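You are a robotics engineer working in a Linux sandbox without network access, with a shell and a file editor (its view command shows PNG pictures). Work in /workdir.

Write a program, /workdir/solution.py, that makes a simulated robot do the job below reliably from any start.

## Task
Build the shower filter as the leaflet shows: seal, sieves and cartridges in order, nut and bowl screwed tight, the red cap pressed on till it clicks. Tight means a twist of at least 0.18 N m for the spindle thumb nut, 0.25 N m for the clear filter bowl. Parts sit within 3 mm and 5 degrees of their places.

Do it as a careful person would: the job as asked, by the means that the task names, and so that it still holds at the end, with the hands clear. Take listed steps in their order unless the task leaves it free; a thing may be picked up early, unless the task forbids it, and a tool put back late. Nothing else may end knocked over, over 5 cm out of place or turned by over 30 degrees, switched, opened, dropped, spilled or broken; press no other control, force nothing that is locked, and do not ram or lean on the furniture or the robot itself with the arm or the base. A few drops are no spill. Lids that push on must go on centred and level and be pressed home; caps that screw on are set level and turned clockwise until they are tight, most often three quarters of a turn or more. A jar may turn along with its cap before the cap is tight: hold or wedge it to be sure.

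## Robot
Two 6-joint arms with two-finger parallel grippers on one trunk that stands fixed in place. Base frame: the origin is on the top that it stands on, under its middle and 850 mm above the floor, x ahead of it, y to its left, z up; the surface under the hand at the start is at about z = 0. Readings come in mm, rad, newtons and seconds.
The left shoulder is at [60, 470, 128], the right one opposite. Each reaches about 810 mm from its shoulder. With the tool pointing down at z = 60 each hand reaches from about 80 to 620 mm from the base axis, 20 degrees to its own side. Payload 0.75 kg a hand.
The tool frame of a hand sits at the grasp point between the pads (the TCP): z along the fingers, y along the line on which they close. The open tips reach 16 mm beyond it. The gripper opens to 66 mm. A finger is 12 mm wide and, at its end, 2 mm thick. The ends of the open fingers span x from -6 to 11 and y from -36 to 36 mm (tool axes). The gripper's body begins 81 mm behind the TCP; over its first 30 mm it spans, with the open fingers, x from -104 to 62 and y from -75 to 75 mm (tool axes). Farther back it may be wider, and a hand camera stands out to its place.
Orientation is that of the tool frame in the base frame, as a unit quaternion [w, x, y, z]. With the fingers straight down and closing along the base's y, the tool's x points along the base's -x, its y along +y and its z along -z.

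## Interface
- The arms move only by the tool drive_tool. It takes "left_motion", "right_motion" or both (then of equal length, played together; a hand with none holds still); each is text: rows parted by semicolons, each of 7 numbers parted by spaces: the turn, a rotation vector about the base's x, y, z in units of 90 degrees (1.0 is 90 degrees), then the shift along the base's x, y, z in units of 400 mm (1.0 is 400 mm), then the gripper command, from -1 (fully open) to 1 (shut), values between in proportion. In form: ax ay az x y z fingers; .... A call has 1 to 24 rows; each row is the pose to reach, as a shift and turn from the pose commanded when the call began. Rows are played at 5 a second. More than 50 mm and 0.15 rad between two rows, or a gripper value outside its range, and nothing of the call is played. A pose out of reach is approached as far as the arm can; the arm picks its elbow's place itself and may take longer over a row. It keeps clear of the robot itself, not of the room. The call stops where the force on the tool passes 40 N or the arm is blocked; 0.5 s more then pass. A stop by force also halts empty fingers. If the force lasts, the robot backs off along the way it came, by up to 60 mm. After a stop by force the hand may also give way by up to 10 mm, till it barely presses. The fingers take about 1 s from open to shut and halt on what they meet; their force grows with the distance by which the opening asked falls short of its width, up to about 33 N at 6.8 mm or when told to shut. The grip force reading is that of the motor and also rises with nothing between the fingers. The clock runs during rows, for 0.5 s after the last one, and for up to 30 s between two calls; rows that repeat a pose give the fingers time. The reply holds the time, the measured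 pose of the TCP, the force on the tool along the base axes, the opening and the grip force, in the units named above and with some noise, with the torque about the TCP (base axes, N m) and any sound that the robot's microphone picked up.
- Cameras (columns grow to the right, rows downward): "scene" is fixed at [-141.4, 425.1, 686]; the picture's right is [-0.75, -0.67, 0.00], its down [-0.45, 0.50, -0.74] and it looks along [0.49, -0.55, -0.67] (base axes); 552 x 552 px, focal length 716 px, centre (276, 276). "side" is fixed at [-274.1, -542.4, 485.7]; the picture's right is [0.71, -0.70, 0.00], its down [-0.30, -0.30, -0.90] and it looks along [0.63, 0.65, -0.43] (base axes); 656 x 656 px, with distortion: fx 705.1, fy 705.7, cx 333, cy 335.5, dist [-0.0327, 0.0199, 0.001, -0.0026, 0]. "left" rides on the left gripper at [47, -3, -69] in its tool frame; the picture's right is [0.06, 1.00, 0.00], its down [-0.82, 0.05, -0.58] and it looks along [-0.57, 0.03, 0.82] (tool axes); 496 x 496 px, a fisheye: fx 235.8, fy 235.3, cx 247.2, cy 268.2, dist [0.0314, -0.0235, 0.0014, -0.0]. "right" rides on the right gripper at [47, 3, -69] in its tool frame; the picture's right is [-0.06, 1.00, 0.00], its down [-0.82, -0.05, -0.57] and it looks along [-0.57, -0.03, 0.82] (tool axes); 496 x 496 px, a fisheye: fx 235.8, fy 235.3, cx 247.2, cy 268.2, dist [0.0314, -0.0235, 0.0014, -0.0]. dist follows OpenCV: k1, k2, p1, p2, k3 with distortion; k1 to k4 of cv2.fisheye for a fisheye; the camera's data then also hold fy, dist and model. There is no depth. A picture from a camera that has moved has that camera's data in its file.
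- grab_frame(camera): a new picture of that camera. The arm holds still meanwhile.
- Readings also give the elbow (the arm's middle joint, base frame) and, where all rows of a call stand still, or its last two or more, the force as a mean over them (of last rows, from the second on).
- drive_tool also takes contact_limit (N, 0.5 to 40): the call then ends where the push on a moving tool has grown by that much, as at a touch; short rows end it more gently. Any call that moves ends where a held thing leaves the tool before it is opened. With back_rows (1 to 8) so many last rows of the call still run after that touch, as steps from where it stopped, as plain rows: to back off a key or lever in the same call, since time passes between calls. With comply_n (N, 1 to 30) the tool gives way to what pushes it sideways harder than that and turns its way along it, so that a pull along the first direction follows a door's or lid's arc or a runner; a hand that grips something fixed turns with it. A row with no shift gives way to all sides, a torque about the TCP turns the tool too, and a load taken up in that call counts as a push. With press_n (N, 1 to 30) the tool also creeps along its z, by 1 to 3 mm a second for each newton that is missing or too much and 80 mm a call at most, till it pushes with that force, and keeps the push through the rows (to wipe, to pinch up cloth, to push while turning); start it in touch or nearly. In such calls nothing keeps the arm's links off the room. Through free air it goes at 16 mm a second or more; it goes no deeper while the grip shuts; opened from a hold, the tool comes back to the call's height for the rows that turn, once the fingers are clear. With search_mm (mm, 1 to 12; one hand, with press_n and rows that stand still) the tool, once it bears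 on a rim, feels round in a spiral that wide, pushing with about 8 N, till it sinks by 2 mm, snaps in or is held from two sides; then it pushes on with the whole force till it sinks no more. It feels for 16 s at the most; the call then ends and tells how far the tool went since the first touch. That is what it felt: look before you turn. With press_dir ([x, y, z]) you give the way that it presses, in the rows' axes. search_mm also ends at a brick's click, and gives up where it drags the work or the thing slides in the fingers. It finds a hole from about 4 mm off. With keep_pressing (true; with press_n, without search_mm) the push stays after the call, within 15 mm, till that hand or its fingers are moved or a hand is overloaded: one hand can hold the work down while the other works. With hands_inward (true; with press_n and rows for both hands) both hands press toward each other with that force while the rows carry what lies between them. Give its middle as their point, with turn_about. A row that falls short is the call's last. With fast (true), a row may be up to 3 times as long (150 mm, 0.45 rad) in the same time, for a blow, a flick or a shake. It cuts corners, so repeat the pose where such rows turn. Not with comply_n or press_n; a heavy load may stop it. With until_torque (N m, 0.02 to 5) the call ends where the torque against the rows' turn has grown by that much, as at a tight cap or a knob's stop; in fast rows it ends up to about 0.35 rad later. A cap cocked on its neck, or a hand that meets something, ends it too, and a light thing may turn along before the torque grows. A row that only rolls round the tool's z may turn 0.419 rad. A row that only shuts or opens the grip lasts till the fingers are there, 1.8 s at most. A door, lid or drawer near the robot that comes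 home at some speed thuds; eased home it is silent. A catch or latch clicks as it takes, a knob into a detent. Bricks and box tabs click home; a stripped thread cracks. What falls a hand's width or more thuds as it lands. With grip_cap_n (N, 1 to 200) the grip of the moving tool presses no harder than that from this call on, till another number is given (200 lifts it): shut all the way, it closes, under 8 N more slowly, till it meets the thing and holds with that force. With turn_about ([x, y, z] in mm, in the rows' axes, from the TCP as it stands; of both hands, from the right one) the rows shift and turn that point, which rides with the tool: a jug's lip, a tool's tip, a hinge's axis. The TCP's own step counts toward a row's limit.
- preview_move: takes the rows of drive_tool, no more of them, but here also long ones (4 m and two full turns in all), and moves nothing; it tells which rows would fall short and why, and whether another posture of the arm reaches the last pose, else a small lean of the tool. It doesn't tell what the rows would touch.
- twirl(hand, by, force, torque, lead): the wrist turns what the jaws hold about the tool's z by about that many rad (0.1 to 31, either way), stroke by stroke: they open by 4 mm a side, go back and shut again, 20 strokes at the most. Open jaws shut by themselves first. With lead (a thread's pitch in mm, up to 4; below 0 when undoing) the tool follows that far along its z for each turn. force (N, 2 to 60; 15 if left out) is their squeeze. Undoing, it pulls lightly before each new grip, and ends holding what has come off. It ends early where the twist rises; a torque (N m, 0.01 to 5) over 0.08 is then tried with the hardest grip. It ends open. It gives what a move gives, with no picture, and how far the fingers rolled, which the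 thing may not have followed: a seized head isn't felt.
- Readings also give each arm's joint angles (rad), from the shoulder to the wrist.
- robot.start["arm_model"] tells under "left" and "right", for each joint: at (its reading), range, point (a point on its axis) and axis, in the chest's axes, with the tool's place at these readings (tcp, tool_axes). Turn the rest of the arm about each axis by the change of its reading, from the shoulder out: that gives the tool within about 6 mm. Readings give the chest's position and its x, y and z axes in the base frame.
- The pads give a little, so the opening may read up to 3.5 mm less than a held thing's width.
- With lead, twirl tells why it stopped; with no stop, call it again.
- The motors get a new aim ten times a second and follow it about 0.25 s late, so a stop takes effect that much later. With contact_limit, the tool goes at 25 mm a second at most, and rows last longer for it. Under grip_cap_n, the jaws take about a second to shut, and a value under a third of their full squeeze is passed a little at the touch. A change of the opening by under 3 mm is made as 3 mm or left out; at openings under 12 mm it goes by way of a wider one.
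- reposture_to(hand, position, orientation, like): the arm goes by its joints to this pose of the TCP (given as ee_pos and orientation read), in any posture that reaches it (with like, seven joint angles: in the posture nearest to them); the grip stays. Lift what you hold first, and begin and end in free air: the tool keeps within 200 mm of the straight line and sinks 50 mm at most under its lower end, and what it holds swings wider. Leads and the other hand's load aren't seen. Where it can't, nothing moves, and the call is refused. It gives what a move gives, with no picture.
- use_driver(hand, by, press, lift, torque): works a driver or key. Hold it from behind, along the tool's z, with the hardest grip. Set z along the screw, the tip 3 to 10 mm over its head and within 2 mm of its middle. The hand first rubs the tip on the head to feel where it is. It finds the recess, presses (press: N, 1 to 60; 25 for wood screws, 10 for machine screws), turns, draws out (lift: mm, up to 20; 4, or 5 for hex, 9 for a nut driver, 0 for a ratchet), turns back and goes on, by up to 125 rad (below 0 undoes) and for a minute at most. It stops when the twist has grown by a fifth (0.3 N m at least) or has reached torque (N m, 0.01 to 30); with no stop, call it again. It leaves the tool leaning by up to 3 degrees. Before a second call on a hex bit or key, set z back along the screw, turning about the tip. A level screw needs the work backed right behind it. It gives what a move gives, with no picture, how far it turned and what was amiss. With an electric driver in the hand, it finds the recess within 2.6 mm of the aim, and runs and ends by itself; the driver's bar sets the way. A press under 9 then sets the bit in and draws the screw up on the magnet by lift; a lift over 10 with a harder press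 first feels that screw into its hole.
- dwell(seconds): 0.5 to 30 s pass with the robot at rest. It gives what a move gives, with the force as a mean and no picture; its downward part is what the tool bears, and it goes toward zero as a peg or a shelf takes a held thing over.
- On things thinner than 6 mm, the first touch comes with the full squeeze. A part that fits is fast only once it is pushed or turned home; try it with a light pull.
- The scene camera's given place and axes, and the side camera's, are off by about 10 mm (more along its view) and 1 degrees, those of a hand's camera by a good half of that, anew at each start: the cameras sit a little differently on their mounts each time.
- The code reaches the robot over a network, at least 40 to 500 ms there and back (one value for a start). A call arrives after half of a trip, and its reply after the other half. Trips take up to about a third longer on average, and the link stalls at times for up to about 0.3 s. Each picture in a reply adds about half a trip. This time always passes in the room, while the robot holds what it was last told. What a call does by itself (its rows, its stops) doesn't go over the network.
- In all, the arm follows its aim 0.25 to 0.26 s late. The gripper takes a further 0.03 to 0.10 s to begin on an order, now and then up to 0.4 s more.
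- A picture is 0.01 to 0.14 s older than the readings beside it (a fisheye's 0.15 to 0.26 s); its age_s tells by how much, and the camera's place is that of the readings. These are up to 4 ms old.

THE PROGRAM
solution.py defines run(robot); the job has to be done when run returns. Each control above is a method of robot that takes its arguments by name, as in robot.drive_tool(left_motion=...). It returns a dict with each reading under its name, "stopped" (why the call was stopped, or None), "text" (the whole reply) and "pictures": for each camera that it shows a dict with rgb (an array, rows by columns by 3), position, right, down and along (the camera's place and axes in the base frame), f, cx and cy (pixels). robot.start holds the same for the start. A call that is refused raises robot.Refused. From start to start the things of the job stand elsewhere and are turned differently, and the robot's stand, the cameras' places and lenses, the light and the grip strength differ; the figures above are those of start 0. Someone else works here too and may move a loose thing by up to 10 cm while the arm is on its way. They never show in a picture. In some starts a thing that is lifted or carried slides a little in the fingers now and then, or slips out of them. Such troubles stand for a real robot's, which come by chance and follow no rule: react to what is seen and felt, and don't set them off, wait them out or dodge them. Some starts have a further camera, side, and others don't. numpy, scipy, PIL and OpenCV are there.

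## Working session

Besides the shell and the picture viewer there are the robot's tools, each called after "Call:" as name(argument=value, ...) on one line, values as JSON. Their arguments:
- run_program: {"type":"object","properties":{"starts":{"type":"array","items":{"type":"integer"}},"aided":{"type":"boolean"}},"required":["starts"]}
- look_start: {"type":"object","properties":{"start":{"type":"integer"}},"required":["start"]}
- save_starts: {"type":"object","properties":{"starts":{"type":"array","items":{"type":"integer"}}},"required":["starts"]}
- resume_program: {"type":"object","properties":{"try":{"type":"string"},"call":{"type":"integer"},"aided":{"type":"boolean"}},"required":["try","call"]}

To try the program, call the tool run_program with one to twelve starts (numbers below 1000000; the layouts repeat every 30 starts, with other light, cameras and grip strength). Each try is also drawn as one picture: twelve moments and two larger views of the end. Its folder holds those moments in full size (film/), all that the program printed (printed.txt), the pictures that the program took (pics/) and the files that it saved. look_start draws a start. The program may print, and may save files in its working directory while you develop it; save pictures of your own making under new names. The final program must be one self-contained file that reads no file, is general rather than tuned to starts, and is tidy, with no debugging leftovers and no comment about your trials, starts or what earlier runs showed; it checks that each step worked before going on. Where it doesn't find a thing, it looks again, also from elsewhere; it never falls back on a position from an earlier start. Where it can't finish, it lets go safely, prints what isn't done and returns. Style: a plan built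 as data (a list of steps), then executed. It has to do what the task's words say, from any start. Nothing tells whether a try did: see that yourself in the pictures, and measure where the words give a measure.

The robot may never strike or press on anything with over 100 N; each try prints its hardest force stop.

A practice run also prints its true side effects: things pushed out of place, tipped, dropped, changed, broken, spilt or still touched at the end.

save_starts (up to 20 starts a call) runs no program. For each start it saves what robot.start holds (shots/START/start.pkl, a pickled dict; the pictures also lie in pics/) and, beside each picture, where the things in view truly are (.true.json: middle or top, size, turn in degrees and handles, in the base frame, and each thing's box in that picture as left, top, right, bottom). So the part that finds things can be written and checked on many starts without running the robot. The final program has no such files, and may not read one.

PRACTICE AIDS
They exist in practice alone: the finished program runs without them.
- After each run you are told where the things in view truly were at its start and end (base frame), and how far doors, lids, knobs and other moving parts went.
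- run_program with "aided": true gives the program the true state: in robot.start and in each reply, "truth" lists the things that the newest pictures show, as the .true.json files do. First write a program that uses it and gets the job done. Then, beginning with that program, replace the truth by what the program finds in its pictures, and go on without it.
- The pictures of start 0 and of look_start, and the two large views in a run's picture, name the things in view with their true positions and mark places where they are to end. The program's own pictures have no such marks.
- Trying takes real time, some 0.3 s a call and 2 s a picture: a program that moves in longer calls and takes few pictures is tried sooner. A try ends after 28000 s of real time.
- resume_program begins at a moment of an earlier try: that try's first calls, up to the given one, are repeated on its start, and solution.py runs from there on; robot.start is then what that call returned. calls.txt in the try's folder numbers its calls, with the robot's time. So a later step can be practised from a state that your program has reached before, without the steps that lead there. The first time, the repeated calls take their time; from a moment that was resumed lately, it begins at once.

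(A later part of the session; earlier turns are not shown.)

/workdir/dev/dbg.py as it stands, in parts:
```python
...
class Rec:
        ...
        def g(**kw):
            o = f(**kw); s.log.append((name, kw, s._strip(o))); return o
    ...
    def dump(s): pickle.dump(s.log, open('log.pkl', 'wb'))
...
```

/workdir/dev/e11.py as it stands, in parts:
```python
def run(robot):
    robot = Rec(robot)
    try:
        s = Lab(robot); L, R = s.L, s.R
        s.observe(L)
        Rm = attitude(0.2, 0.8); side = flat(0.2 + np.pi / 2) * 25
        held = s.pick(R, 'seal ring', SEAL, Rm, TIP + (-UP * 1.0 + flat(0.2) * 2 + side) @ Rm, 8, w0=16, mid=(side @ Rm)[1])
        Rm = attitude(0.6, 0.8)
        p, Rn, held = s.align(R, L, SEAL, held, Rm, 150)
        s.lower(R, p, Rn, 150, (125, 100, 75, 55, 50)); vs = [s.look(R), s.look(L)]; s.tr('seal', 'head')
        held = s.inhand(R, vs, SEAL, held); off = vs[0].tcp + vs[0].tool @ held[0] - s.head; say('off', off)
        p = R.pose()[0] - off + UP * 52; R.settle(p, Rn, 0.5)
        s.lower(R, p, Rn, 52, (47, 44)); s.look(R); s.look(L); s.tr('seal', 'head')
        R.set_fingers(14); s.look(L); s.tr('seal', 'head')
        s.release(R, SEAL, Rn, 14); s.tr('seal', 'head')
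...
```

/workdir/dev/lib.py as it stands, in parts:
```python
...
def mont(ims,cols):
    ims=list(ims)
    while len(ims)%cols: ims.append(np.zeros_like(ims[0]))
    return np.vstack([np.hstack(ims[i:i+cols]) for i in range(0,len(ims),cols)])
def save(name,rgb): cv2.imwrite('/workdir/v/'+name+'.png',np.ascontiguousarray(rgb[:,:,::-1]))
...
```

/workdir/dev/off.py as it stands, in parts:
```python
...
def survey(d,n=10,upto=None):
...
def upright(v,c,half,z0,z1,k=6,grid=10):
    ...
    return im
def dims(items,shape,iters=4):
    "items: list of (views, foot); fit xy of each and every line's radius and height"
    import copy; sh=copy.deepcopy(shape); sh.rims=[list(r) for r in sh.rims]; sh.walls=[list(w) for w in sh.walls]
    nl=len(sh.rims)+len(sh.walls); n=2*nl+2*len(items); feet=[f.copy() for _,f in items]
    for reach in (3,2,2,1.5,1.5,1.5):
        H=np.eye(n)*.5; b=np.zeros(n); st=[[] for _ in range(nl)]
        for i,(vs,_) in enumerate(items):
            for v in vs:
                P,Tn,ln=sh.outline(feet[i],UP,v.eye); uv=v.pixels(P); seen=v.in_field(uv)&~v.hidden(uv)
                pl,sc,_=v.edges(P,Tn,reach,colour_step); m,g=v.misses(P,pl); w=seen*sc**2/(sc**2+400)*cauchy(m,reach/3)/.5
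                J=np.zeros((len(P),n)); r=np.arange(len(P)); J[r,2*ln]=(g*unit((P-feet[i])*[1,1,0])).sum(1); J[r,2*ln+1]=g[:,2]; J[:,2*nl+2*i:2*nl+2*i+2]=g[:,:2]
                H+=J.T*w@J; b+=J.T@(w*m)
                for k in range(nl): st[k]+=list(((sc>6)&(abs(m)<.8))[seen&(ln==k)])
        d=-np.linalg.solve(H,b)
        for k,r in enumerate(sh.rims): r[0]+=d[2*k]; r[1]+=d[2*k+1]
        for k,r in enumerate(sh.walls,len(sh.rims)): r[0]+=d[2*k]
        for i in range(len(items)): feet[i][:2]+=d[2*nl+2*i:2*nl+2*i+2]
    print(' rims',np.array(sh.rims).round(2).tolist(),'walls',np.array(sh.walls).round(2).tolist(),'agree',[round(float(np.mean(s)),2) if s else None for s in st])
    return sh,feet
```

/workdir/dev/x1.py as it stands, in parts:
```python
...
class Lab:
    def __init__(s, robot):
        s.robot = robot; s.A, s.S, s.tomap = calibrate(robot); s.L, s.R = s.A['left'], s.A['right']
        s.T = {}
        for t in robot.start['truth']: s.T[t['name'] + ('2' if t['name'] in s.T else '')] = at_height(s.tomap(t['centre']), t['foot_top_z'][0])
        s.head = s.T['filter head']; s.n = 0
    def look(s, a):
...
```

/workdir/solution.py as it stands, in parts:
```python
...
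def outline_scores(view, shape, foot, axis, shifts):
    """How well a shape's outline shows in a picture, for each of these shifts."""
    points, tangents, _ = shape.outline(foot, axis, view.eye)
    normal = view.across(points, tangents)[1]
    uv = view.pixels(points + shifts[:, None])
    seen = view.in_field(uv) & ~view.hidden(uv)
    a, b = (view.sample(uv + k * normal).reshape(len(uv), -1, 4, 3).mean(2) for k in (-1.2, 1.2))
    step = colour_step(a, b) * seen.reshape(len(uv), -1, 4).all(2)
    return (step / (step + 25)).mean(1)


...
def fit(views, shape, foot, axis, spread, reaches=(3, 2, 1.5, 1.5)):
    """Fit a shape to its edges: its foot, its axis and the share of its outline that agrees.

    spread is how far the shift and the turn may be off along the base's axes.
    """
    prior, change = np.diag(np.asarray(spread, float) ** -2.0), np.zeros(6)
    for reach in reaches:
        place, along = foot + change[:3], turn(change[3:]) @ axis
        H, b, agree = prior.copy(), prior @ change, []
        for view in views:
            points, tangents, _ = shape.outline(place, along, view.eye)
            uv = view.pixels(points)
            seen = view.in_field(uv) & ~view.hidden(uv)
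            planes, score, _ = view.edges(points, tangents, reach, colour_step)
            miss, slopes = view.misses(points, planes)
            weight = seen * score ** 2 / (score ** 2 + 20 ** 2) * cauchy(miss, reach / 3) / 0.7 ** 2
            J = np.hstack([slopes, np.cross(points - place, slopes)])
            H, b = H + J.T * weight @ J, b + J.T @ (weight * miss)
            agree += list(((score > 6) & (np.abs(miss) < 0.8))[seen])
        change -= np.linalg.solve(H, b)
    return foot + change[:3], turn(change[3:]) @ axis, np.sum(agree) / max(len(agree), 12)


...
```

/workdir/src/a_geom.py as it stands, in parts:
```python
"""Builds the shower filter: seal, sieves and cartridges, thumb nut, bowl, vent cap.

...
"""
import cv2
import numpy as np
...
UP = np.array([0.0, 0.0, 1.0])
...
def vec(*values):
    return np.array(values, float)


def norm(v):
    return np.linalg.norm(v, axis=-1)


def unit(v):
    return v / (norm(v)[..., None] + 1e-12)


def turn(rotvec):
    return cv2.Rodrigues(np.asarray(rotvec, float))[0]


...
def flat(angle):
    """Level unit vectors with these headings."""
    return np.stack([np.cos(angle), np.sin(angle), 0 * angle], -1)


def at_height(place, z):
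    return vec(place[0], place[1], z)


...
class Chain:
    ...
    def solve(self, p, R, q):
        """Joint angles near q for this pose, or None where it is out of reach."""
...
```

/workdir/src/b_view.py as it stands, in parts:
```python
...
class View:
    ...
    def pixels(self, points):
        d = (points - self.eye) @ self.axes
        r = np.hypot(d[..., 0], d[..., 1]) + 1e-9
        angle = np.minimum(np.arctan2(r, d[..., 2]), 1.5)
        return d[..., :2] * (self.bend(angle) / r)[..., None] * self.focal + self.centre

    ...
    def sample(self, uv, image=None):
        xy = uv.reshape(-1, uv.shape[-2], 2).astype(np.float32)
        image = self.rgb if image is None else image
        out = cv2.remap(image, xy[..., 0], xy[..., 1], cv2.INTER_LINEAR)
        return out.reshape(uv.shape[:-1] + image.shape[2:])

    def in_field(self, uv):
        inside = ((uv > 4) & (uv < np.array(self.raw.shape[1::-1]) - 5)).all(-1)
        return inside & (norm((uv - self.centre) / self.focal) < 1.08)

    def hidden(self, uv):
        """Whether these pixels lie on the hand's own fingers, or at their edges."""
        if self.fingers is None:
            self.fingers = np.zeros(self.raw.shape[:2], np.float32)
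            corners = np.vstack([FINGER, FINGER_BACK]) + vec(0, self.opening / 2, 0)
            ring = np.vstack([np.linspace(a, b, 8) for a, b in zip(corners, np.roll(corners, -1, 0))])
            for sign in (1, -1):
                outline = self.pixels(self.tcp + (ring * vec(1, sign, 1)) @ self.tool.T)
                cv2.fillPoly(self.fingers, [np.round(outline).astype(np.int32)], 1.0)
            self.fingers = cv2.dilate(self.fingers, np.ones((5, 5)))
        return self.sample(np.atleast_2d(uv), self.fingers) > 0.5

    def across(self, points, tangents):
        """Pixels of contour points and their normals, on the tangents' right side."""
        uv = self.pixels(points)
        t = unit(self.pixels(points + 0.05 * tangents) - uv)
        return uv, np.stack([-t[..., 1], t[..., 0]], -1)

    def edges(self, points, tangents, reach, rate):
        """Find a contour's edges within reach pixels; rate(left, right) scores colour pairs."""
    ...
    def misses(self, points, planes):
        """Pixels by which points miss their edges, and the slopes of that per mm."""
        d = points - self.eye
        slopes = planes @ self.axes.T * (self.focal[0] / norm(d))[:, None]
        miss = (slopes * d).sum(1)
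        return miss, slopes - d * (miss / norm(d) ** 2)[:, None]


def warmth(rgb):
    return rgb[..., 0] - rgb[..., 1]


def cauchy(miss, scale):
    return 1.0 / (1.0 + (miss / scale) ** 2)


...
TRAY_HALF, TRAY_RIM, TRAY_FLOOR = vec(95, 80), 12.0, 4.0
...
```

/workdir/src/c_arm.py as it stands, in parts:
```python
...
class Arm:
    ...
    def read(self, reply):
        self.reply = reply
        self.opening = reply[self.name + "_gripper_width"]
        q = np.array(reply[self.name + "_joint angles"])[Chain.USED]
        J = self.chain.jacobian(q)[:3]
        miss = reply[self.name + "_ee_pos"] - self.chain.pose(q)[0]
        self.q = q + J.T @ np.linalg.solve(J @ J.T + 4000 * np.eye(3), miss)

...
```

```bash
cd /workdir && cp src/d_shape.py dev/old_shape.txt && cat > src/d_shape.py <<'E'


# ---------------------------------------------------------------- round things

NEAR, FAR, BOTH = (1,), (-1,), (1, -1)
STANDING = vec(3, 3, 0.3, 1e-4, 1e-4, 1e-4)


class Shape:
    """A round thing's visible lines.

    rims are (radius, height, halves, shade), with shade 1 where the inside is the brighter
    side, -1 the darker, 0 either. walls and solids are (radius, low, high); solids hide lines.
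    """

    def __init__(self, rims=(), walls=(), solids=()):
        self.rims, self.walls, self.solids = list(rims), list(walls), list(solids)

    def __add__(self, other):
        return Shape(self.rims + other.rims, self.walls + other.walls, self.solids + other.solids)

    def raised(self, z):
        return Shape([(r, h + z, *rest) for r, h, *rest in self.rims],
                     *([(r, low + z, high + z) for r, low, high in part] for part in (self.walls, self.solids)))

    def hides(self, points, eye):
        """Whether the solids hide these points from the eye, all in the shape's own axes."""
        ray, hidden = eye - points, np.zeros(len(points), bool)
        nearest = -(points * ray)[:, :2].sum(1) / (norm(ray[:, :2]) ** 2 + 1e-9)
        for radius, low, high in self.solids:
            ends = np.sort((vec(low + 0.6, high - 0.6) - points[:, 2:]) / (ray[:, 2:] + 1e-9)).clip(0, 1)
            closest = points + ray * nearest.clip(*ends.T)[:, None]
            hidden |= (ends[:, 1] > ends[:, 0]) & (norm(closest[:, :2]) < radius - 0.9)
        return hidden

    def outline(self, foot, axis, eye):
        """Points, tangents and shades of what the eye sees, in runs of four, and their lines' numbers."""
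        up = (eye - foot) @ axis
        away = max(norm(eye - foot - up * axis), 1e-3)
        front = (eye - foot - up * axis) / away
        lines = []
        for k, (radius, height, halves, shade) in enumerate(self.rims):
            count = 4 * int(np.clip(radius * 0.4, 2, 8))
            for half in halves:
                if half > 0 or (up - height) * radius > 0.8 * away:
                    angle = np.pi / 2 * ((np.arange(count) + 0.5) / count * 2 - half)
                    angle -= np.pi / 2 * (half < 0) * -1 * 1.0 if False else 0
                    lines.append((k, shade, radius, angle, np.full(count, height), None))
        return lines
E
cat > src/d_shape.py <<'E'


# ---------------------------------------------------------------- round things

NEAR, FAR, BOTH = (0.0,), (np.pi,), (0.0, np.pi)
STANDING = vec(3, 3, 0.3, 1e-4, 1e-4, 1e-4)


class Shape:
    """A round thing's visible lines.

    rims are (radius, height, halves, shade), with shade 1 where the inside is the brighter
    side, -1 the darker, 0 either. walls and solids are (radius, low, high); solids hide lines.
    """

    def __init__(self, rims=(), walls=(), solids=()):
        self.rims, self.walls, self.solids = list(rims), list(walls), list(solids)

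    def __add__(self, other):
        return Shape(self.rims + other.rims, self.walls + other.walls, self.solids + other.solids)

    def raised(self, z):
        walls, solids = ([(r, low + z, high + z) for r, low, high in part] for part in (self.walls, self.solids))
        return Shape([(r, height + z, *rest) for r, height, *rest in self.rims], walls, solids)

    def hides(self, points, eye):
        """Whether the solids hide these points from the eye, all in the shape's own axes."""
        ray, hidden = eye - points, np.zeros(len(points), bool)
        nearest = -(points * ray)[:, :2].sum(1) / (norm(ray[:, :2]) ** 2 + 1e-9)
        for radius, low, high in self.solids:
            ends = np.sort((vec(low + 0.6, high - 0.6) - points[:, 2:]) / (ray[:, 2:] + 1e-9)).clip(0, 1)
            closest = points + ray * nearest.clip(*ends.T)[:, None]
            hidden |= (ends[:, 1] > ends[:, 0]) & (norm(closest[:, :2]) < radius - 0.9)
        return hidden

    def outline(self, foot, axis, eye):
        """Points, tangents, shades and line numbers of what the eye sees, in runs of four."""
        up = (eye - foot) @ axis
        away = max(norm(eye - foot - up * axis), 1e-3)
        front = (eye - foot - up * axis) / away
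        rows = [np.zeros((0, 8))]
        for k, (radius, height, halves, shade) in enumerate(self.rims):
            count = 4 * int(np.clip(radius * 0.4, 2, 8))
            for middle in halves:
                if middle == 0 or (up - height) * radius > 0.8 * away:
                    out = flat(middle + np.pi * ((np.arange(count) + 0.5) / count - 0.5))
                    rows.append(np.c_[radius * out + height * UP, np.cross(UP, out), [[shade, k]] * count])
        for k, (radius, low, high) in enumerate(self.walls, len(self.rims)):
            count = 4 * int(np.clip((high - low) / 8, 1, 8))
            for sign in (1, -1) if away > 1.5 * radius else ():
                points = radius * flat(sign * np.arccos(radius / away)) + np.linspace(low, high, count)[:, None] * UP
                rows.append(np.c_[points, [[0, 0, sign, 0, k]] * count])
        rows = np.vstack(rows)
        hidden = self.hides(rows[:, :3], vec(away, 0, up)).reshape(-1, 4).any(1)
        rows, axes = rows[~np.repeat(hidden, 4)], np.array([front, np.cross(axis, front), axis])
        return foot + rows[:, :3] @ axes, rows[:, 3:6] @ axes, rows[:, 6], rows[:, 7].astype(int)


def colour_step(inside, outside, shade):
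    """The strength of an edge between two colours, nil where the wrong side is the brighter."""
    step = inside - outside
    return norm(step) / np.sqrt((inside + outside).sum(-1) + 60) * 25 * (shade * step.sum(-1) >= 0)


def lattice(reach, step, axes=np.eye(3)):
    """Shifts on a grid within reach along each of the axes."""
    ticks = [np.arange(-(r // s), r // s + 1) * s for r, s in zip(reach, step * np.ones(3))]
    return np.stack(np.meshgrid(*ticks), -1).reshape(-1, 3) @ axes.T


def outline_scores(view, shape, foot, axis, shifts):
    """How well a shape's outline shows in a picture, for each of these shifts."""
    points, tangents, shades, _ = shape.outline(foot, axis, view.eye)
    if not len(points):
        return np.zeros(len(shifts))
    normal = view.across(points, tangents)[1]
    uv = view.pixels(points + shifts[:, None])
    a, b = (view.sample(uv + k * normal).reshape(len(uv), -1, 4, 3).mean(2) for k in (-1.2, 1.2))
    step = colour_step(a, b, shades[::4]) * view.shows(uv).reshape(len(uv), -1, 4).all(2)
    return (step / (step + 25)).mean(1)


def fit(views, shape, foot, axis, spread, reaches=(2.5, 2, 1.5, 1.5), about=None):
    """Fit a shape to its edges: its foot, its axis and the share of its outline that agrees.

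    spread is how far the shift and the turn may be off along the base's axes, from the foot
    handed in, or from the place about where that is given.
    """
    prior, change = np.diag(np.asarray(spread, float) ** -2.0), np.zeros(6)
    if about is not None:
        foot, change[:3] = about, foot - about
    for reach in reaches:
        place, along = foot + change[:3], turn(change[3:]) @ axis
        H, b, agree = prior.copy(), prior @ change, []
        for view in views:
            points, tangents, shades, _ = shape.outline(place, along, view.eye)
            if not len(points):
                continue
            seen = view.shows(view.pixels(points))
            planes, score, _ = view.edges(points, tangents, reach, lambda a, b: colour_step(a, b, shades[:, None]))
            miss, slopes = view.misses(points, planes)
            weight = seen * score ** 2 / (score ** 2 + 20 ** 2) * cauchy(miss, reach / 3) / 0.7 ** 2
            J = np.hstack([slopes, np.cross(points - place, slopes)])
            H, b = H + J.T * weight @ J, b + J.T @ (weight * miss)
            agree += list(((score > 6) & (np.abs(miss) < 0.8))[seen])
        change -= np.linalg.solve(H, b)
    return foot + change[:3], turn(change[3:]) @ axis, np.sum(agree) / max(len(agree), 12)


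def match(views, shape, foot, axis, shifts, spread, tries=3):
    """Fit a shape from the shifts at which its outline shows best, and keep the best fit."""
    scores = sum(outline_scores(view, shape, foot, axis, shifts) for view in views)
    fits = []
    for _ in range(tries):
        best = shifts[scores.argmax()]
        fits.append(fit(views, shape, foot + best, axis, spread))
        scores[norm(shifts - best) < 1.9] = -1
    return max(fits, key=lambda found: found[2])


def drum(radius, height, hole, chamfer=0.5):
    """A plain round part with a hole down its middle."""
    return Shape([(radius - chamfer, height, NEAR, 1), (radius - chamfer, height, FAR, 0),
                  (hole, height, BOTH, -1), (radius, 0.3, NEAR, 0)],
                 [(radius, 1, height - 1)], [(radius, 0, height)])


HEAD = Shape([(30.5, 31.3, BOTH, 0), (20.8, 44.7, BOTH, 0), (3.2, 142, BOTH, 0)], [(3.8, 56, 140)],
             [(21, 30, 44), (4.5, 44, 141)])
SEAL = Shape([(27.5, 4.8, BOTH, -1), (22.7, 4.8, BOTH, 1), (27.5, 0.3, NEAR, -1)])
SIEVE = drum(18, 8, 4.2)
CARTRIDGE = drum(18, 22, 4.2)
NUT = Shape([(13.1, 13.7, BOTH, 0), (3.6, 14, BOTH, -1), (12.4, 4.4, NEAR, 0)], [(13, 5, 13)], [(13, 4, 14)])
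BOWL = Shape([(27.4, 0.6, NEAR, 0), (27, 15.4, NEAR, 0), (9, 121, BOTH, 1), (4.1, 130, BOTH, 0)],
             [(27.4, 1, 13), (25.8, 20, 105), (4.7, 123, 129)], [(4.7, 121, 130)])
CAP = Shape([(8.9, 12.8, BOTH, 0), (8.6, 0.3, NEAR, 0)], [(8.7, 1, 12)], [(8.8, 0, 16)])
E
python3 - <<'E'
s=open('/workdir/src/b_view.py').read()
s=s.replace('''    def hidden(self, uv):
        """Whether these pixels lie on the hand's own fingers, or at their edges."""
''','''    def shows(self, uv):
        """Whether these pixels lie in the picture, clear of the hand's own fingers."""
''').replace("return self.sample(np.atleast_2d(uv), self.fingers) > 0.5","return self.in_field(uv) & (self.sample(uv, self.fingers) < 0.5)")
open('/workdir/src/b_view.py','w').write(s)
s=open('/workdir/dev/off.py').read()
s=s.replace("P,Tn,ln=sh.outline(feet[i],UP,v.eye); uv=v.pixels(P); seen=v.in_field(uv)&~v.hidden(uv)","P,Tn,shd,ln=sh.outline(feet[i],axes[i],v.eye); seen=v.shows(v.pixels(P))")
s=s.replace("v.edges(P,Tn,reach,colour_step)","v.edges(P,Tn,reach,lambda a,b: colour_step(a,b,shd[:,None]))")
a=s.index('def dims')
s=s[:a]+'''def dims(items,shape,spread=(3,3,.3,1e-4,1e-4,1e-4),w0=2.):
    "items: list of (views, foot, axis); fit the pose of each and every line's radius and height"
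    import copy; sh=copy.deepcopy(shape); sh.rims=[list(r) for r in sh.rims]; sh.walls=[list(w) for w in sh.walls]
    nl=len(sh.rims)+len(sh.walls); n=2*nl+6*len(items); x=np.zeros(n)
    pr=np.diag(np.r_[[w0]*(2*nl),np.tile(np.array(spread,float)**-2,len(items))])
    for reach in (2.5,2,2,1.5,1.5,1.5,1.5):
        H=pr.copy(); b=pr@x; st=[[] for _ in range(nl)]
        for i,(vs,f0,a0) in enumerate(items):
            o=2*nl+6*i; foot=f0+x[o:o+3]; ax=turn(x[o+3:o+6])@a0
            for v in vs:
                P,Tn,shd,ln=sh.outline(foot,ax,v.eye); seen=v.shows(v.pixels(P))
                pl,sc,_=v.edges(P,Tn,reach,lambda a,b: colour_step(a,b,shd[:,None])); m,g=v.misses(P,pl); w=seen*sc**2/(sc**2+400)*cauchy(m,reach/3)/.5
                J=np.zeros((len(P),n)); r=np.arange(len(P)); d=P-foot; J[r,2*ln]=(g*unit(d-np.outer(d@ax,ax))).sum(1); J[r,2*ln+1]=g@ax; J[:,o:o+3]=g; J[:,o+3:o+6]=np.cross(d,g)
                H+=J.T*w@J; b+=J.T@(w*m)
                for k in range(nl): st[k]+=list(((sc>6)&(abs(m)<.8))[seen&(ln==k)])
        d=-np.linalg.solve(H,b); x+=d
        for k,r in enumerate(sh.rims): r[0]+=d[2*k]; r[1]+=d[2*k+1]
        for k,r in enumerate(sh.walls,len(sh.rims)): r[0]+=d[2*k]
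    print(' rims',[(round(float(r[0]),1),round(float(r[1]),1)) for r in sh.rims],'walls',[round(float(w[0]),1) for w in sh.walls],'agree',[round(float(np.mean(s)),2) if s else None for s in st])
    return sh,x[2*nl:].reshape(-1,6)
def dots(im,to,v,shape,f,ax,col=(0,255,0)):
    P=shape.outline(f,ax,v.eye)[0]
    for p in to(P[v.shows(v.pixels(P))]): cv2.circle(im,tuple(np.round(p).astype(int).tolist()),1,col,-1)
    return im
'''
open('/workdir/dev/off.py','w').write(s)
E
cat > /tmp/a.py <<'E'
exec(open('/workdir/dev/off.py').read())
import collections
I=collections.defaultdict(list)
LOOSE=[3,3,3,.03,.03,.03]
for d in ('runs/017_start3','runs/013_start5','runs/016_start3'):
  st,A,V,L,S,tomap=survey(d,upto=24)
  for i,v in enumerate(V):
    for t in v.truth or []:
        n=t['name']
        for key,sh in (('white',CARTRIDGE),('black',CARTRIDGE),('orange',CARTRIDGE),('sieve',SIEVE),('nut',NUT),('seal',SEAL)):
          if key in n and norm(tomap(t['centre'])-v.tcp)<(45 if key=='seal' else 25) and v.opening<38 and t['tilt']<3:
            c=tomap(t['centre']); c[2]=t['centre'][2]; foot=c-UP*t['size'][2]/2
            vs=[v]
            if i+1<len(V) and V[i+1].arm is not v.arm and V[i+1].call==v.call+2 and V[i+1].opening>60: vs.append(V[i+1])
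            f,ax,q=match([v],sh,foot,UP,lattice((4,2,4),.5,v.tool),LOOSE)
            I[key].append((vs,f,ax,q,f-foot))
for key,sh in (('white',CARTRIDGE),('black',CARTRIDGE),('orange',CARTRIDGE),('sieve',SIEVE),('nut',NUT),('seal',SEAL)):
    print(key,len(I[key]),sum(len(i[0])>1 for i in I[key]),'q',np.array([i[3] for i in I[key]]),'off',np.mean([i[4] for i in I[key]],0),np.std([i[4] for i in I[key]],0))
    dims([i[:3] for i in I[key]],sh,(1,1,.5,.01,.01,.01))
ims=[]
for key,sh in (('sieve',SIEVE),('nut',NUT),('seal',SEAL)):
    for vs,f,ax,q,_ in I[key][1:3]:
        im,to=upright(vs[0],f,30,int(f[2])-16,int(f[2])+26,8); ims.append(dots(im,to,vs[0],sh,f,ax))
save('a',mont(ims,3))
E
time python3 /tmp/a.py
```

```text
white 8 2 q [0.85 0.95 0.92 0.8  0.89 0.91 0.89 0.91] off [-0.33 -0.25  1.25] [0.18 0.51 0.67]
 rims [(17.8, 22.1), (17.1, 22.1), (4.2, 21.9), (17.9, -0.0)] walls [18.1] agree [0.61, 0.77, 0.89, 0.74, 0.62]
black 4 3 q [0.99 0.97 0.94 0.98] off [-0.18 -0.78  0.68] [0.41 0.29 0.76]
 rims [(17.6, 22.1), (17.4, 22.0), (4.3, 22.1), (17.8, 0.2)] walls [18.0] agree [0.53, 0.64, 0.73, 0.89, None]
orange 3 2 q [0.94 0.94 0.94] off [-0.23 -1.21  0.87] [0.3  0.37 1.  ]
 rims [(17.8, 22.0), (17.6, 22.0), (4.2, 22.0), (17.8, -0.1)] walls [16.9] agree [0.52, 0.61, 0.8, 0.85, 0.5]
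sieve 10 4 q [0.84 0.89 0.91 0.77 0.91 0.91 0.84 0.9  0.91 0.9 ] off [-0.7   0.45  1.49] [0.45 0.34 0.72]
 rims [(18.3, 7.7), (18.1, 7.3), (4.2, 7.5), (18.1, -0.6)] walls [17.6] agree [0.58, 0.59, 0.78, 0.9, 0.64]
nut 3 2 q [0.76 0.87 0.89] off [ 1.66 -0.04  0.85] [0.16 0.44 0.28]
 rims [(13.0, 13.9), (3.7, 14.0), (12.5, 4.7)] walls [12.5] agree [0.55, 0.61, 0.48, 0.25]
seal 16 10 q [0.59 0.58 0.58 0.5  0.31 0.44 0.56 0.57 0.59 0.55 0.56 0.6  0.54 0.59 0.49 0.46] off [0.18 0.09 0.27] [0.69 0.8  0.62]
 rims [(27.1, 5.0), (22.3, 4.9), (27.0, 0.4)] walls [] agree [0.49, 0.27, 0.82]
real	0m10.069s
user	0m10.094s
sys	0m0.555s
```

View /workdir/v/a.png

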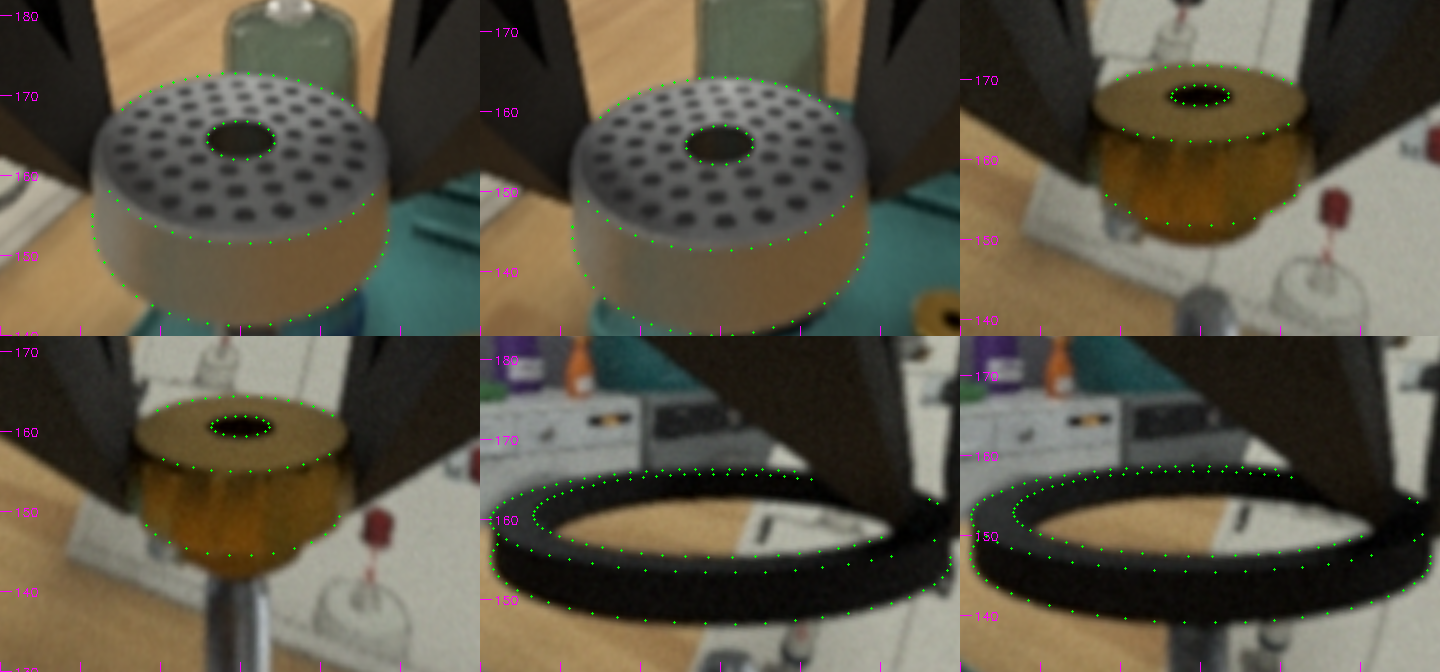

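```bash
cd /workdir && python3 - <<'E'
s=open('/workdir/src/d_shape.py').read()
s=s[:s.index('def drum(')]+'''def drum(radius, height, chamfer):
    """A plain round part with a hole for the spindle."""
    return Shape([(radius - chamfer / 2, height, NEAR, 1), (radius - chamfer, height, FAR, 0),
                  (4.2, height, BOTH, -1), (radius - 0.1, 0, NEAR, 0)],
                 [(radius, 1, height - 1)], [(radius, 0, height)])


SEAL = Shape([(27.2, 4.9, FAR, -1), (27.2, 0.3, NEAR, -1), (22.4, 4.9, NEAR, 1), (22.4, 0.2, FAR, 1)])
SIEVE = drum(18, 8, -0.1)
CARTRIDGE = drum(18, 22, 0.6)
NUT = Shape([(13, 13.9, NEAR, 1), (13, 13.9, FAR, 0), (3.7, 14, BOTH, -1), (12.5, 4.6, NEAR, 0), (7.5, 0, NEAR, 0)],
            [(12.8, 5, 13)], [(13, 4, 14)])
BOWL = Shape([(27.4, 0.6, NEAR, 0), (27, 15.4, NEAR, 0), (9, 121, BOTH, 1), (4.1, 130, BOTH, 0)],
             [(27.4, 1, 13), (25.8, 20, 105), (4.7, 123, 129)], [(4.7, 121, 130)])
CAP = Shape([(8.9, 12.8, BOTH, 0), (8.6, 0.3, NEAR, 0)], [(8.7, 1, 12)], [(8.8, 0, 16)])


def assembly(sealed, top):
    """The filter head, with or without its seal, and with parts stacked up to this height."""
    shape = Shape([(30.5, 31.3, BOTH, 0), (3.2, 142, BOTH, 0)], [(3.8, top + 4, 141)],
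                  [(21.5, 30, 44), (4.5, 44, 141)])
    if sealed:
        shape += Shape([(27.2, 35, FAR, -1), (27.2, 30.3, NEAR, -1), (22.4, 35, BOTH, 1)])
    if top < 45:
        return shape + Shape([(20.8, 44.7, BOTH, 0)])
    return shape + Shape([(17.8, top, BOTH, 0)], [(18, 45, top - 1)], [(18, 44, top)])
'''
open('/workdir/src/d_shape.py','w').write(s)
E
cat > /tmp/a.py <<'E'
exec(open('/workdir/dev/off.py').read())
import collections
I=collections.defaultdict(list); ims=[]
for d in ('runs/017_start3','runs/013_start5'):
  st,A,V,L,S,tomap=survey(d,upto=24)
  for i,v in enumerate(V):
    T={t['name']:t for t in v.truth or []}
    if 'filter head' not in T or T['filter head']['tilt']>0: continue
    h=at_height(tomap(T['filter head']['centre']),0)
    if norm((v.tcp-h)[:2])>120 or v.tcp[2]<160 or v.opening<10: continue
    on=[t for t in v.truth if norm(np.subtract(t['centre'],T['filter head']['centre'])[:2])<4 and t['foot_top_z'][1]<135 and 'head' not in t['name']]
    top=max([44]+[t['foot_top_z'][1] for t in on]); sealed=top>44 or any('seal' in t['name'] for t in on)
    sh=assembly(sealed,top)
    f,_,q=match([v],sh,h,UP,lattice((12,12,0),.7),[3,3,1,1e-4,1e-4,1e-4])
    print(v.call,v.arm.name[0],int(v.opening),sealed,top,f-h,round(q,2),end=' | ' if i%2 else '\n')
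    I[sealed,top>44].append(([v],f,UP))
    if d.endswith('3') and v.call in (46,54,56,111,113,166,264,266,322,324):
        im,to=upright(v,f,45,-25,165,3); ims.append(dots(im,to,v,sh,f,UP))
print()
for k in I:
    if not k[1]: dims(I[k],assembly(k[0],44),(1,1,.5,1e-4,1e-4,1e-4))
save('a',mont(ims,6))
E
time python3 /tmp/a.py
```

```text
7 l 65 False 44 [-0.51  0.43  0.43] 0.72 | 24 r 65 False 44 [-0.25 -1.44  1.45] 0.82
59 l 65 False 44 [-0.86  0.59  0.48] 0.75 | 68 l 65 False 44 [-0.42 -0.12 -0.  ] 0.73 | 77 l 65 True 53.0 [-0.55 -0.13  0.74] 0.44 | 88 l 65 True 49.0 [-2.31  2.24 -0.12] 0.4 | 92 l 65 True 44 [ 0.78 -0.85 -0.68] 0.58
122 l 35 True 44 [-0.39 -0.1   0.31] 0.55
124 r 65 True 44 [ 0.99  0.87 -0.92] 0.64 | 129 l 35 True 44 [-0.39 -0.05  0.34] 0.55
131 r 65 True 44 [ 0.81  0.7  -0.58] 0.6 | 164 l 33 True 52.0 [-0.77  0.09  1.07] 0.56 | 166 r 65 True 52.0 [-0.4   0.1   0.26] 0.63
173 l 33 True 52.0 [-0.75  0.22  1.31] 0.53 | 175 r 65 True 52.0 [-0.58 -0.19  0.33] 0.64
211 l 35 True 52.0 [-0.25 -0.4   1.47] 0.6
213 r 65 True 52.0 [-0.52 -0.92  0.67] 0.68 | 220 l 35 True 52.0 [-0.19 -0.29  1.45] 0.62
222 r 65 True 52.0 [-0.94 -1.28  1.15] 0.63 | 229 l 35 True 52.0 [-0.32 -0.27  1.43] 0.61
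231 r 65 True 52.0 [-0.83 -1.2   0.9 ] 0.63 | 264 l 34 True 74.0 [-0.69 -0.45  0.38] 0.68 | 266 r 65 True 74.0 [ 0.69  0.4  -0.94] 0.63
273 l 34 True 74.0 [-0.58 -0.57  0.31] 0.67 | 275 r 65 True 74.0 [ 1.43  1.16 -1.73] 0.61
282 l 34 True 74.0 [-0.46 -0.34  0.33] 0.61 | 284 r 65 True 74.0 [ 1.11  0.81 -1.47] 0.62
291 l 34 True 74.0 [-0.5  -0.38 -0.1 ] 0.61 | 293 r 65 True 74.0 [ 0.76  0.57 -1.14] 0.65
322 l 35 True 96.0 [-0.59  0.16  1.28] 0.62
324 r 65 True 96.0 [-0.6  -0.16  0.07] 0.61 | 331 l 35 True 96.0 [-0.45 -0.08  1.2 ] 0.62
333 r 65 True 96.0 [-0.62 -0.37  0.11] 0.57 | 342 l 48 True 104.0 [-0.76 -0.64  1.05] 0.7
364 r 25 True 104.0 [ 0.38 -0.47  0.54] 0.57 | 366 l 65 True 104.0 [-0.79 -0.72  0.21] 0.71
373 r 25 True 104.0 [ 0.14 -0.57  1.18] 0.56 | 375 l 65 True 104.0 [-0.78 -0.74  0.24] 0.68
378 l 65 True 104.0 [-0.85  0.36  0.29] 0.64 | 381 l 65 True 104.0 [-0.12 -0.48  0.47] 0.62
384 l 65 True 104.0 [-0.06 -0.7   0.21] 0.62 | 387 l 65 True 104.0 [-0.39 -0.16  0.37] 0.61
390 l 65 True 104.0 [-0.45 -0.76  0.55] 0.61 | 395 r 38 True 104.0 [0.95 0.69 0.12] 0.58
397 l 65 True 104.0 [-0.54  0.11  0.65] 0.68 | 7 l 66 False 44 [-0.39  0.81  1.03] 0.73 | 24 r 66 False 44 [-0.78 -0.69  1.22] 0.77

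 rims [(30.9, 30.8), (3.1, 142.3), (20.8, 44.9)] walls [3.8] agree [0.72, 0.59, 0.81, 0.82]
 rims [(29.4, 31.5), (3.1, 141.9), (27.1, 35.7), (27.7, 29.9), (22.6, 35.3), (20.7, 44.3)] walls [3.6] agree [0.38, 0.25, 0.81, 0.71, 0.93, 0.59, 0.65]
real	0m7.983s
user	0m7.712s
sys	0m0.601s
```

View /workdir/v/a.png

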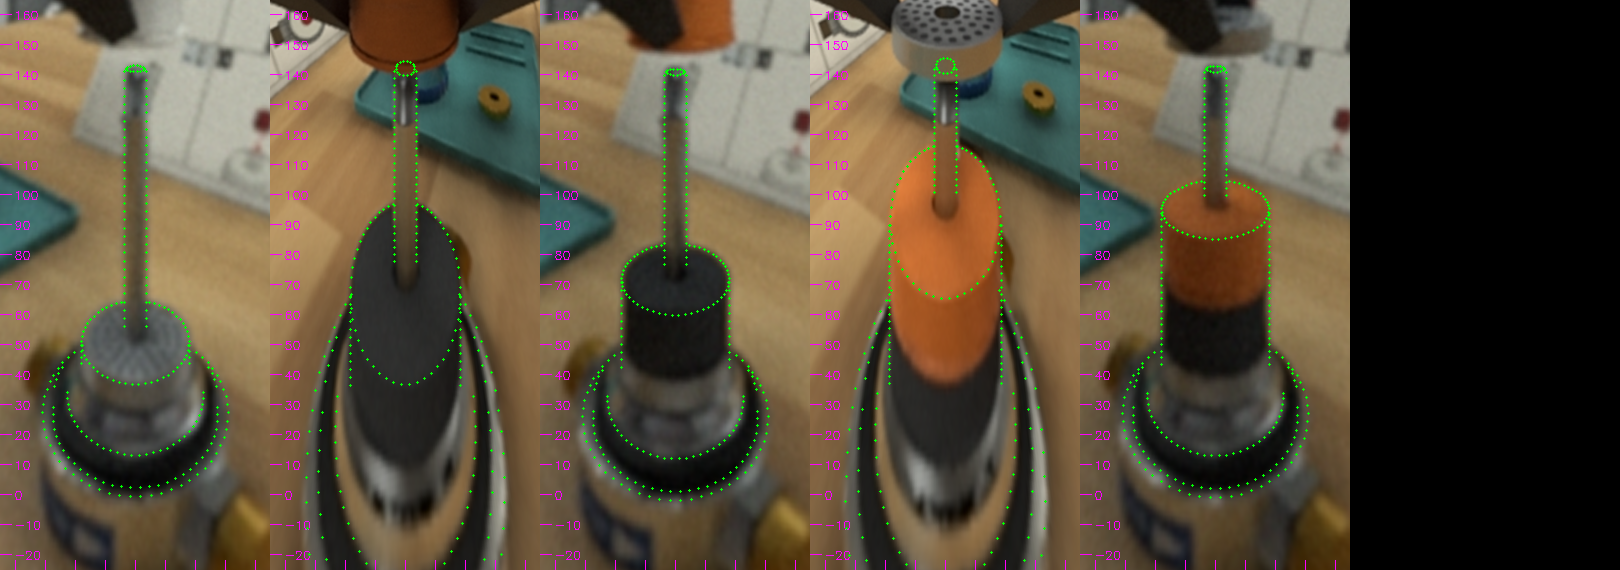

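```bash
cd /workdir && python3 - <<'E'
s=open('/workdir/src/d_shape.py').read()
s=s.replace("Shape([(30.5, 31.3, BOTH, 0), (3.2, 142, BOTH, 0)]","Shape([(30.7, 30.8, BOTH, 0), (3.1, 142, BOTH, 0)]")
s=s.replace("Shape([(27.2, 35, FAR, -1), (27.2, 30.3, NEAR, -1), (22.4, 35, BOTH, 1)])","Shape([(27.2, 35.3, FAR, -1), (27.5, 30, NEAR, -1), (22.5, 35.2, BOTH, 1)])")
for n in ('SEAL','SIEVE','CARTRIDGE','NUT','BOWL','CAP'):
    s=s.replace('\n'+n+' = ','\n'+n+'_SHAPE = ')
open('/workdir/src/d_shape.py','w').write(s)
E
cat > src/e_scene.py <<'E'


# ---------------------------------------------------------------- finding the parts

CELL = 2.0
TABLE = lattice((240, 460, 0), CELL).reshape(461, 241, 3) + vec(280, 0, 0)


def tint(rgb):
    """Redness, blueness and brightness on a log scale."""
    r, g, b = np.moveaxis(rgb + 10, -1, 0)
    return np.log(np.stack([r / g, b / g, (r + g + b) / 3], -1))


def tints(view, points):
    """The tints at these points against that of the table, and whether the points show."""
    uv = view.pixels(TABLE[::6, ::6])
    table = view.sample(uv)[view.shows(uv)]
    uv = view.pixels(points)
    return tint(view.sample(uv)) - tint(np.median(table[warmth(table) > 10], 0)), view.shows(uv)


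@dataclass(eq=False)
class Part:
    """A loose round part. Its face is the ring (inner, outer, height) that shows its colour."""

    name: str
    shape: Shape
    radius: float
    height: float
    face: tuple
    colour: tuple
    leeway: tuple = (0.08, 0.1, 0.3)

    def likeness(self, tints):
        return np.exp(-0.5 * (((tints - self.colour) / self.leeway) ** 2).sum(-1))

    def looks_right(self, view, foot):
        """How well the colour of the face fits, with the part standing here."""
        inner, outer, height = self.face
        ring = flat(np.arange(24) * np.pi / 12) * (inner + outer) / 2
        colours, seen = tints(view, foot + UP * height + ring)
        return np.percentile(self.likeness(colours)[seen], 70) if seen.sum() > 5 else 0.0

    def spots(self, view, count=6):
        """Where a picture shows patches of this part's colour and size, the best first."""
        inner, outer, height = self.face
        colours, seen = tints(view, TABLE + UP * (height + TRAY_FLOOR))
        r = norm(lattice((40, 40, 0), CELL)).reshape(41, 41)
        face, around = (r >= inner) & (r <= outer), np.abs(r - self.radius - 6) < 3
        kernel = face / face.sum() - 0.7 * around / around.sum()
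        score = cv2.filter2D((self.likeness(colours) * seen).astype(np.float32), -1, kernel)
        peaks = (score == cv2.dilate(score, np.ones((11, 11)))) & (score > 0.08)
        return TABLE[peaks][np.argsort(-score[peaks])[:count]]


SEAL = Part("seal ring", SEAL_SHAPE, 27.5, 5, (23, 27, 7), (-0.3, 0.3, -1.0), (0.15, 0.12, 0.35))
LOWER_SIEVE = Part("lower sieve", SIEVE_SHAPE, 18, 8, (6, 16, 8), (-0.2, 0.33, -0.05))
UPPER_SIEVE = replace(LOWER_SIEVE, name="upper sieve")
WHITE = Part("white cartridge", CARTRIDGE_SHAPE, 18, 22, (6, 16, 22), (-0.2, 0.32, 0.4), (0.08, 0.1, 0.22))
BLACK = replace(WHITE, name="black cartridge", colour=(-0.19, 0.33, -0.85), leeway=(0.08, 0.1, 0.3))
ORANGE = replace(WHITE, name="orange cartridge", colour=(0.3, -0.24, 0.0), leeway=(0.1, 0.13, 0.3))
NUT = Part("thumb nut", NUT_SHAPE, 13.5, 14, (5, 11, 14), (-0.02, -0.42, -0.1), (0.09, 0.16, 0.45))
BOWL = Part("bowl", BOWL_SHAPE, 27.5, 130, (22, 27, 8), (-0.7, 0.65, -0.8), (0.25, 0.18, 0.4))
CAP = Part("red cap", CAP_SHAPE, 9, 16, (0, 7, 13), (0.6, 0.3, -0.5), (0.22, 0.13, 0.4))
HEAD = Part("filter head", assembly(False, 44), 31, 142, (0, 29, 33), (-0.2, 0.33, -0.3), (0.08, 0.12, 0.9))
PARTS = (SEAL, LOWER_SIEVE, WHITE, BLACK, ORANGE, UPPER_SIEVE, NUT, BOWL, CAP)
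E
sed -i 's/^import cv2$/from dataclasses import dataclass, replace\n\nimport cv2/' src/a_geom.py
cat > /tmp/a.py <<'E'
exec(open('/workdir/dev/off.py').read())
import collections,time
KEY={'seal':SEAL,'sieve':LOWER_SIEVE,'white':WHITE,'black':BLACK,'orange':ORANGE,'nut':NUT,'bowl':BOWL,'cap':CAP,'head':HEAD}
R=collections.defaultdict(list); COL=collections.defaultdict(list)
def floor(S,p):
    return 4. if any((np.abs(((p-at_height(t,0))@turn(UP*t[2]))[:2])<TRAY_HALF).all() for t in S.trays) else 0.
t0=time.time();n=0
for d,last in (('runs/017_start3',330),('runs/013_start5',300),('runs/015_start8',30)):
  st,A,V,L,S,tomap=survey(d,upto=12)
  for v in V:
    if v.call>last or v.opening<44 or not v.truth or (v.call>50 and v.tcp[2]>170 and v.call not in(59,124)): continue
    n+=1
    for key,part in KEY.items():
        T=[at_height(tomap(t['centre']),t['foot_top_z'][0]) for t in st['truth'] if key in t['name']]
        Tn=[at_height(tomap(t['centre']),t['foot_top_z'][0]) for t in v.truth if key in t['name'] and t['foot_top_z'][0]<15]
        res=[]
        for p in part.spots(v):
            z=11 if key=='seal' and floor(S,p) else floor(S,p)
            f,_,q=match([v],part.shape,at_height(p,z),UP,lattice((7,7,0),.8),STANDING,1)
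            c=part.looks_right(v,f); ok=any(norm(f-t)<4 for t in Tn)
            sc=outline_scores(v,part.shape,f,UP,np.zeros((1,3)))[0]
            R[key].append((ok,q,c,sc,norm(f-v.eye),v.call,*f[:2])); res.append(ok)
        for t in Tn:
            if v.shows(v.pixels(t+UP*part.face[2]+flat(np.arange(8.))*part.radius)).all() and norm(t-v.eye)<300:
                co,se=tints(v,t+UP*part.face[2]+flat(np.arange(24)*np.pi/12)*sum(part.face[:2])/2); COL[key].append(np.r_[np.median(co,0),any(res)])
print(n,(time.time()-t0)/n)
pickle.dump((dict(R),dict(COL)),open('/tmp/r.pkl','wb'))
for k in KEY:
    r=np.array(R[k]); g=r[(r[:,0]==1)&(r[:,4]<300)]; b=r[r[:,0]==0]; c=np.array(COL[k])
    print(k,'found %d/%d'%(c[:,3].sum(),len(c)),'col',c[:,:3].mean(0),c[:,:3].std(0),'| good q',np.percentile(g[:,1],[0,10,50]),'c',np.percentile(g[:,2],[0,10,50]),'sc',np.percentile(g[:,3],[0,10,50]))
    b=b[np.argsort(-b[:,1]*np.sqrt(b[:,2]))[:3]]
    print('     bad',*[x[1:] for x in b])
E
time python3 /tmp/a.py
```

```text
37 0.7121407534625079
seal found 9/9 col [-0.27  0.29 -1.06] [0.05 0.03 0.04] | good q [0.31 0.7  0.81] c [0.35 0.6  0.91] sc [0.29 0.55 0.63]
     bad [  0.37   0.74   0.34 617.53 124.    93.27 397.27] [  0.37   0.65   0.34 686.4   24.    91.5  403.75] [   0.34    0.7     0.34  593.63    7.     92.55 -400.03]
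sieve found 19/19 col [-0.2   0.34 -0.02] [0.02 0.01 0.06] | good q [0.39 0.44 0.83] c [0.9  0.93 0.96] sc [0.29 0.32 0.69]
     bad [   0.59    0.86    0.62  376.29   27.    455.58 -131.39] [  0.55   0.81   0.41 360.94 124.   267.75  89.25] [  0.55   0.64   0.4  387.87  24.   270.24  90.59]
white found 10/10 col [-0.2   0.3   0.37] [0.01 0.02 0.06] | good q [0.59 0.61 0.82] c [0.51 0.89 0.95] sc [0.2  0.5  0.69]
     bad [  0.46   0.74   0.32 403.85 124.   470.69 -70.91] [  0.65   0.35   0.65 303.12   4.   283.82 188.08] [  0.43   0.8    0.53 357.71  27.   218.71 -45.29]
black found 7/7 col [-0.2   0.34 -0.84] [0.02 0.01 0.12] | good q [0.49 0.57 0.85] c [0.65 0.8  0.94] sc [0.43 0.45 0.58]
     bad [  0.46   0.9    0.52 374.51  10.   276.44 -55.51] [  0.53   0.61   0.38 197.41 143.   297.72 -95.81] [   0.4     0.99    0.38  725.82   10.    146.54 -442.58]
orange found 9/9 col [ 0.31 -0.23 -0.05] [0.03 0.05 0.09] | good q [0.6  0.68 0.81] c [0.35 0.46 0.93] sc [0.44 0.47 0.76]
     bad [  0.85   0.8    0.66 524.06  27.   271.17 163.49] [   0.25    0.53    0.25  279.9   303.    337.89 -143.37] [  0.29   0.21   0.35 530.45  30.   254.37 146.08]
nut found 10/11 col [-0.03 -0.33 -0.06] [0.13 0.19 0.27] | good q [0.7  0.76 0.8 ] c [0.07 0.13 0.47] sc [0.62 0.64 0.75]
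     bad [  0.33   0.34   0.4  266.79  24.   281.43 -98.1 ] [  0.29   0.26   0.4  321.25  24.   220.22   5.04] [  0.27   0.25   0.3  313.32 124.   295.41  -1.26]
bowl found 8/8 col [-0.66  0.43 -0.91] [0.06 0.06 0.06] | good q [0.35 0.54 0.65] c [0.19 0.28 0.47] sc [0.33 0.33 0.54]
     bad [   0.68    0.5     0.52  530.13   10.    340.41 -240.31] [   0.76    0.39    0.25  529.99   10.    284.5  -256.98] [   0.67    0.37    0.24  521.09   10.    283.91 -247.04]
cap found 8/8 col [ 0.67  0.25 -0.56] [0.08 0.04 0.09] | good q [0.95 0.95 0.97] c [0.63 0.66 0.82] sc [0.67 0.67 0.69]
     bad [  0.66   0.84   0.75 468.18   4.   530.09 -87.25] [   0.5     0.82    0.54  373.61   21.    509.55 -202.36] [  0.53   0.67   0.73 404.9    4.   472.92 -15.64]
head found 12/14 col [-0.18  0.3  -0.48] [0.02 0.01 0.47] | good q [0.24 0.46 0.65] c [0.52 0.62 0.85] sc [0.41 0.47 0.58]
     bad [  0.53   0.88   0.24 683.68 124.   256.07 457.83] [  0.46   0.95   0.32 345.89  17.   289.95 -49.84] [  0.45   0.96   0.54 185.29 187.   284.91 -64.32]
real	0m26.776s
user	0m27.011s
sys	0m0.460s
```

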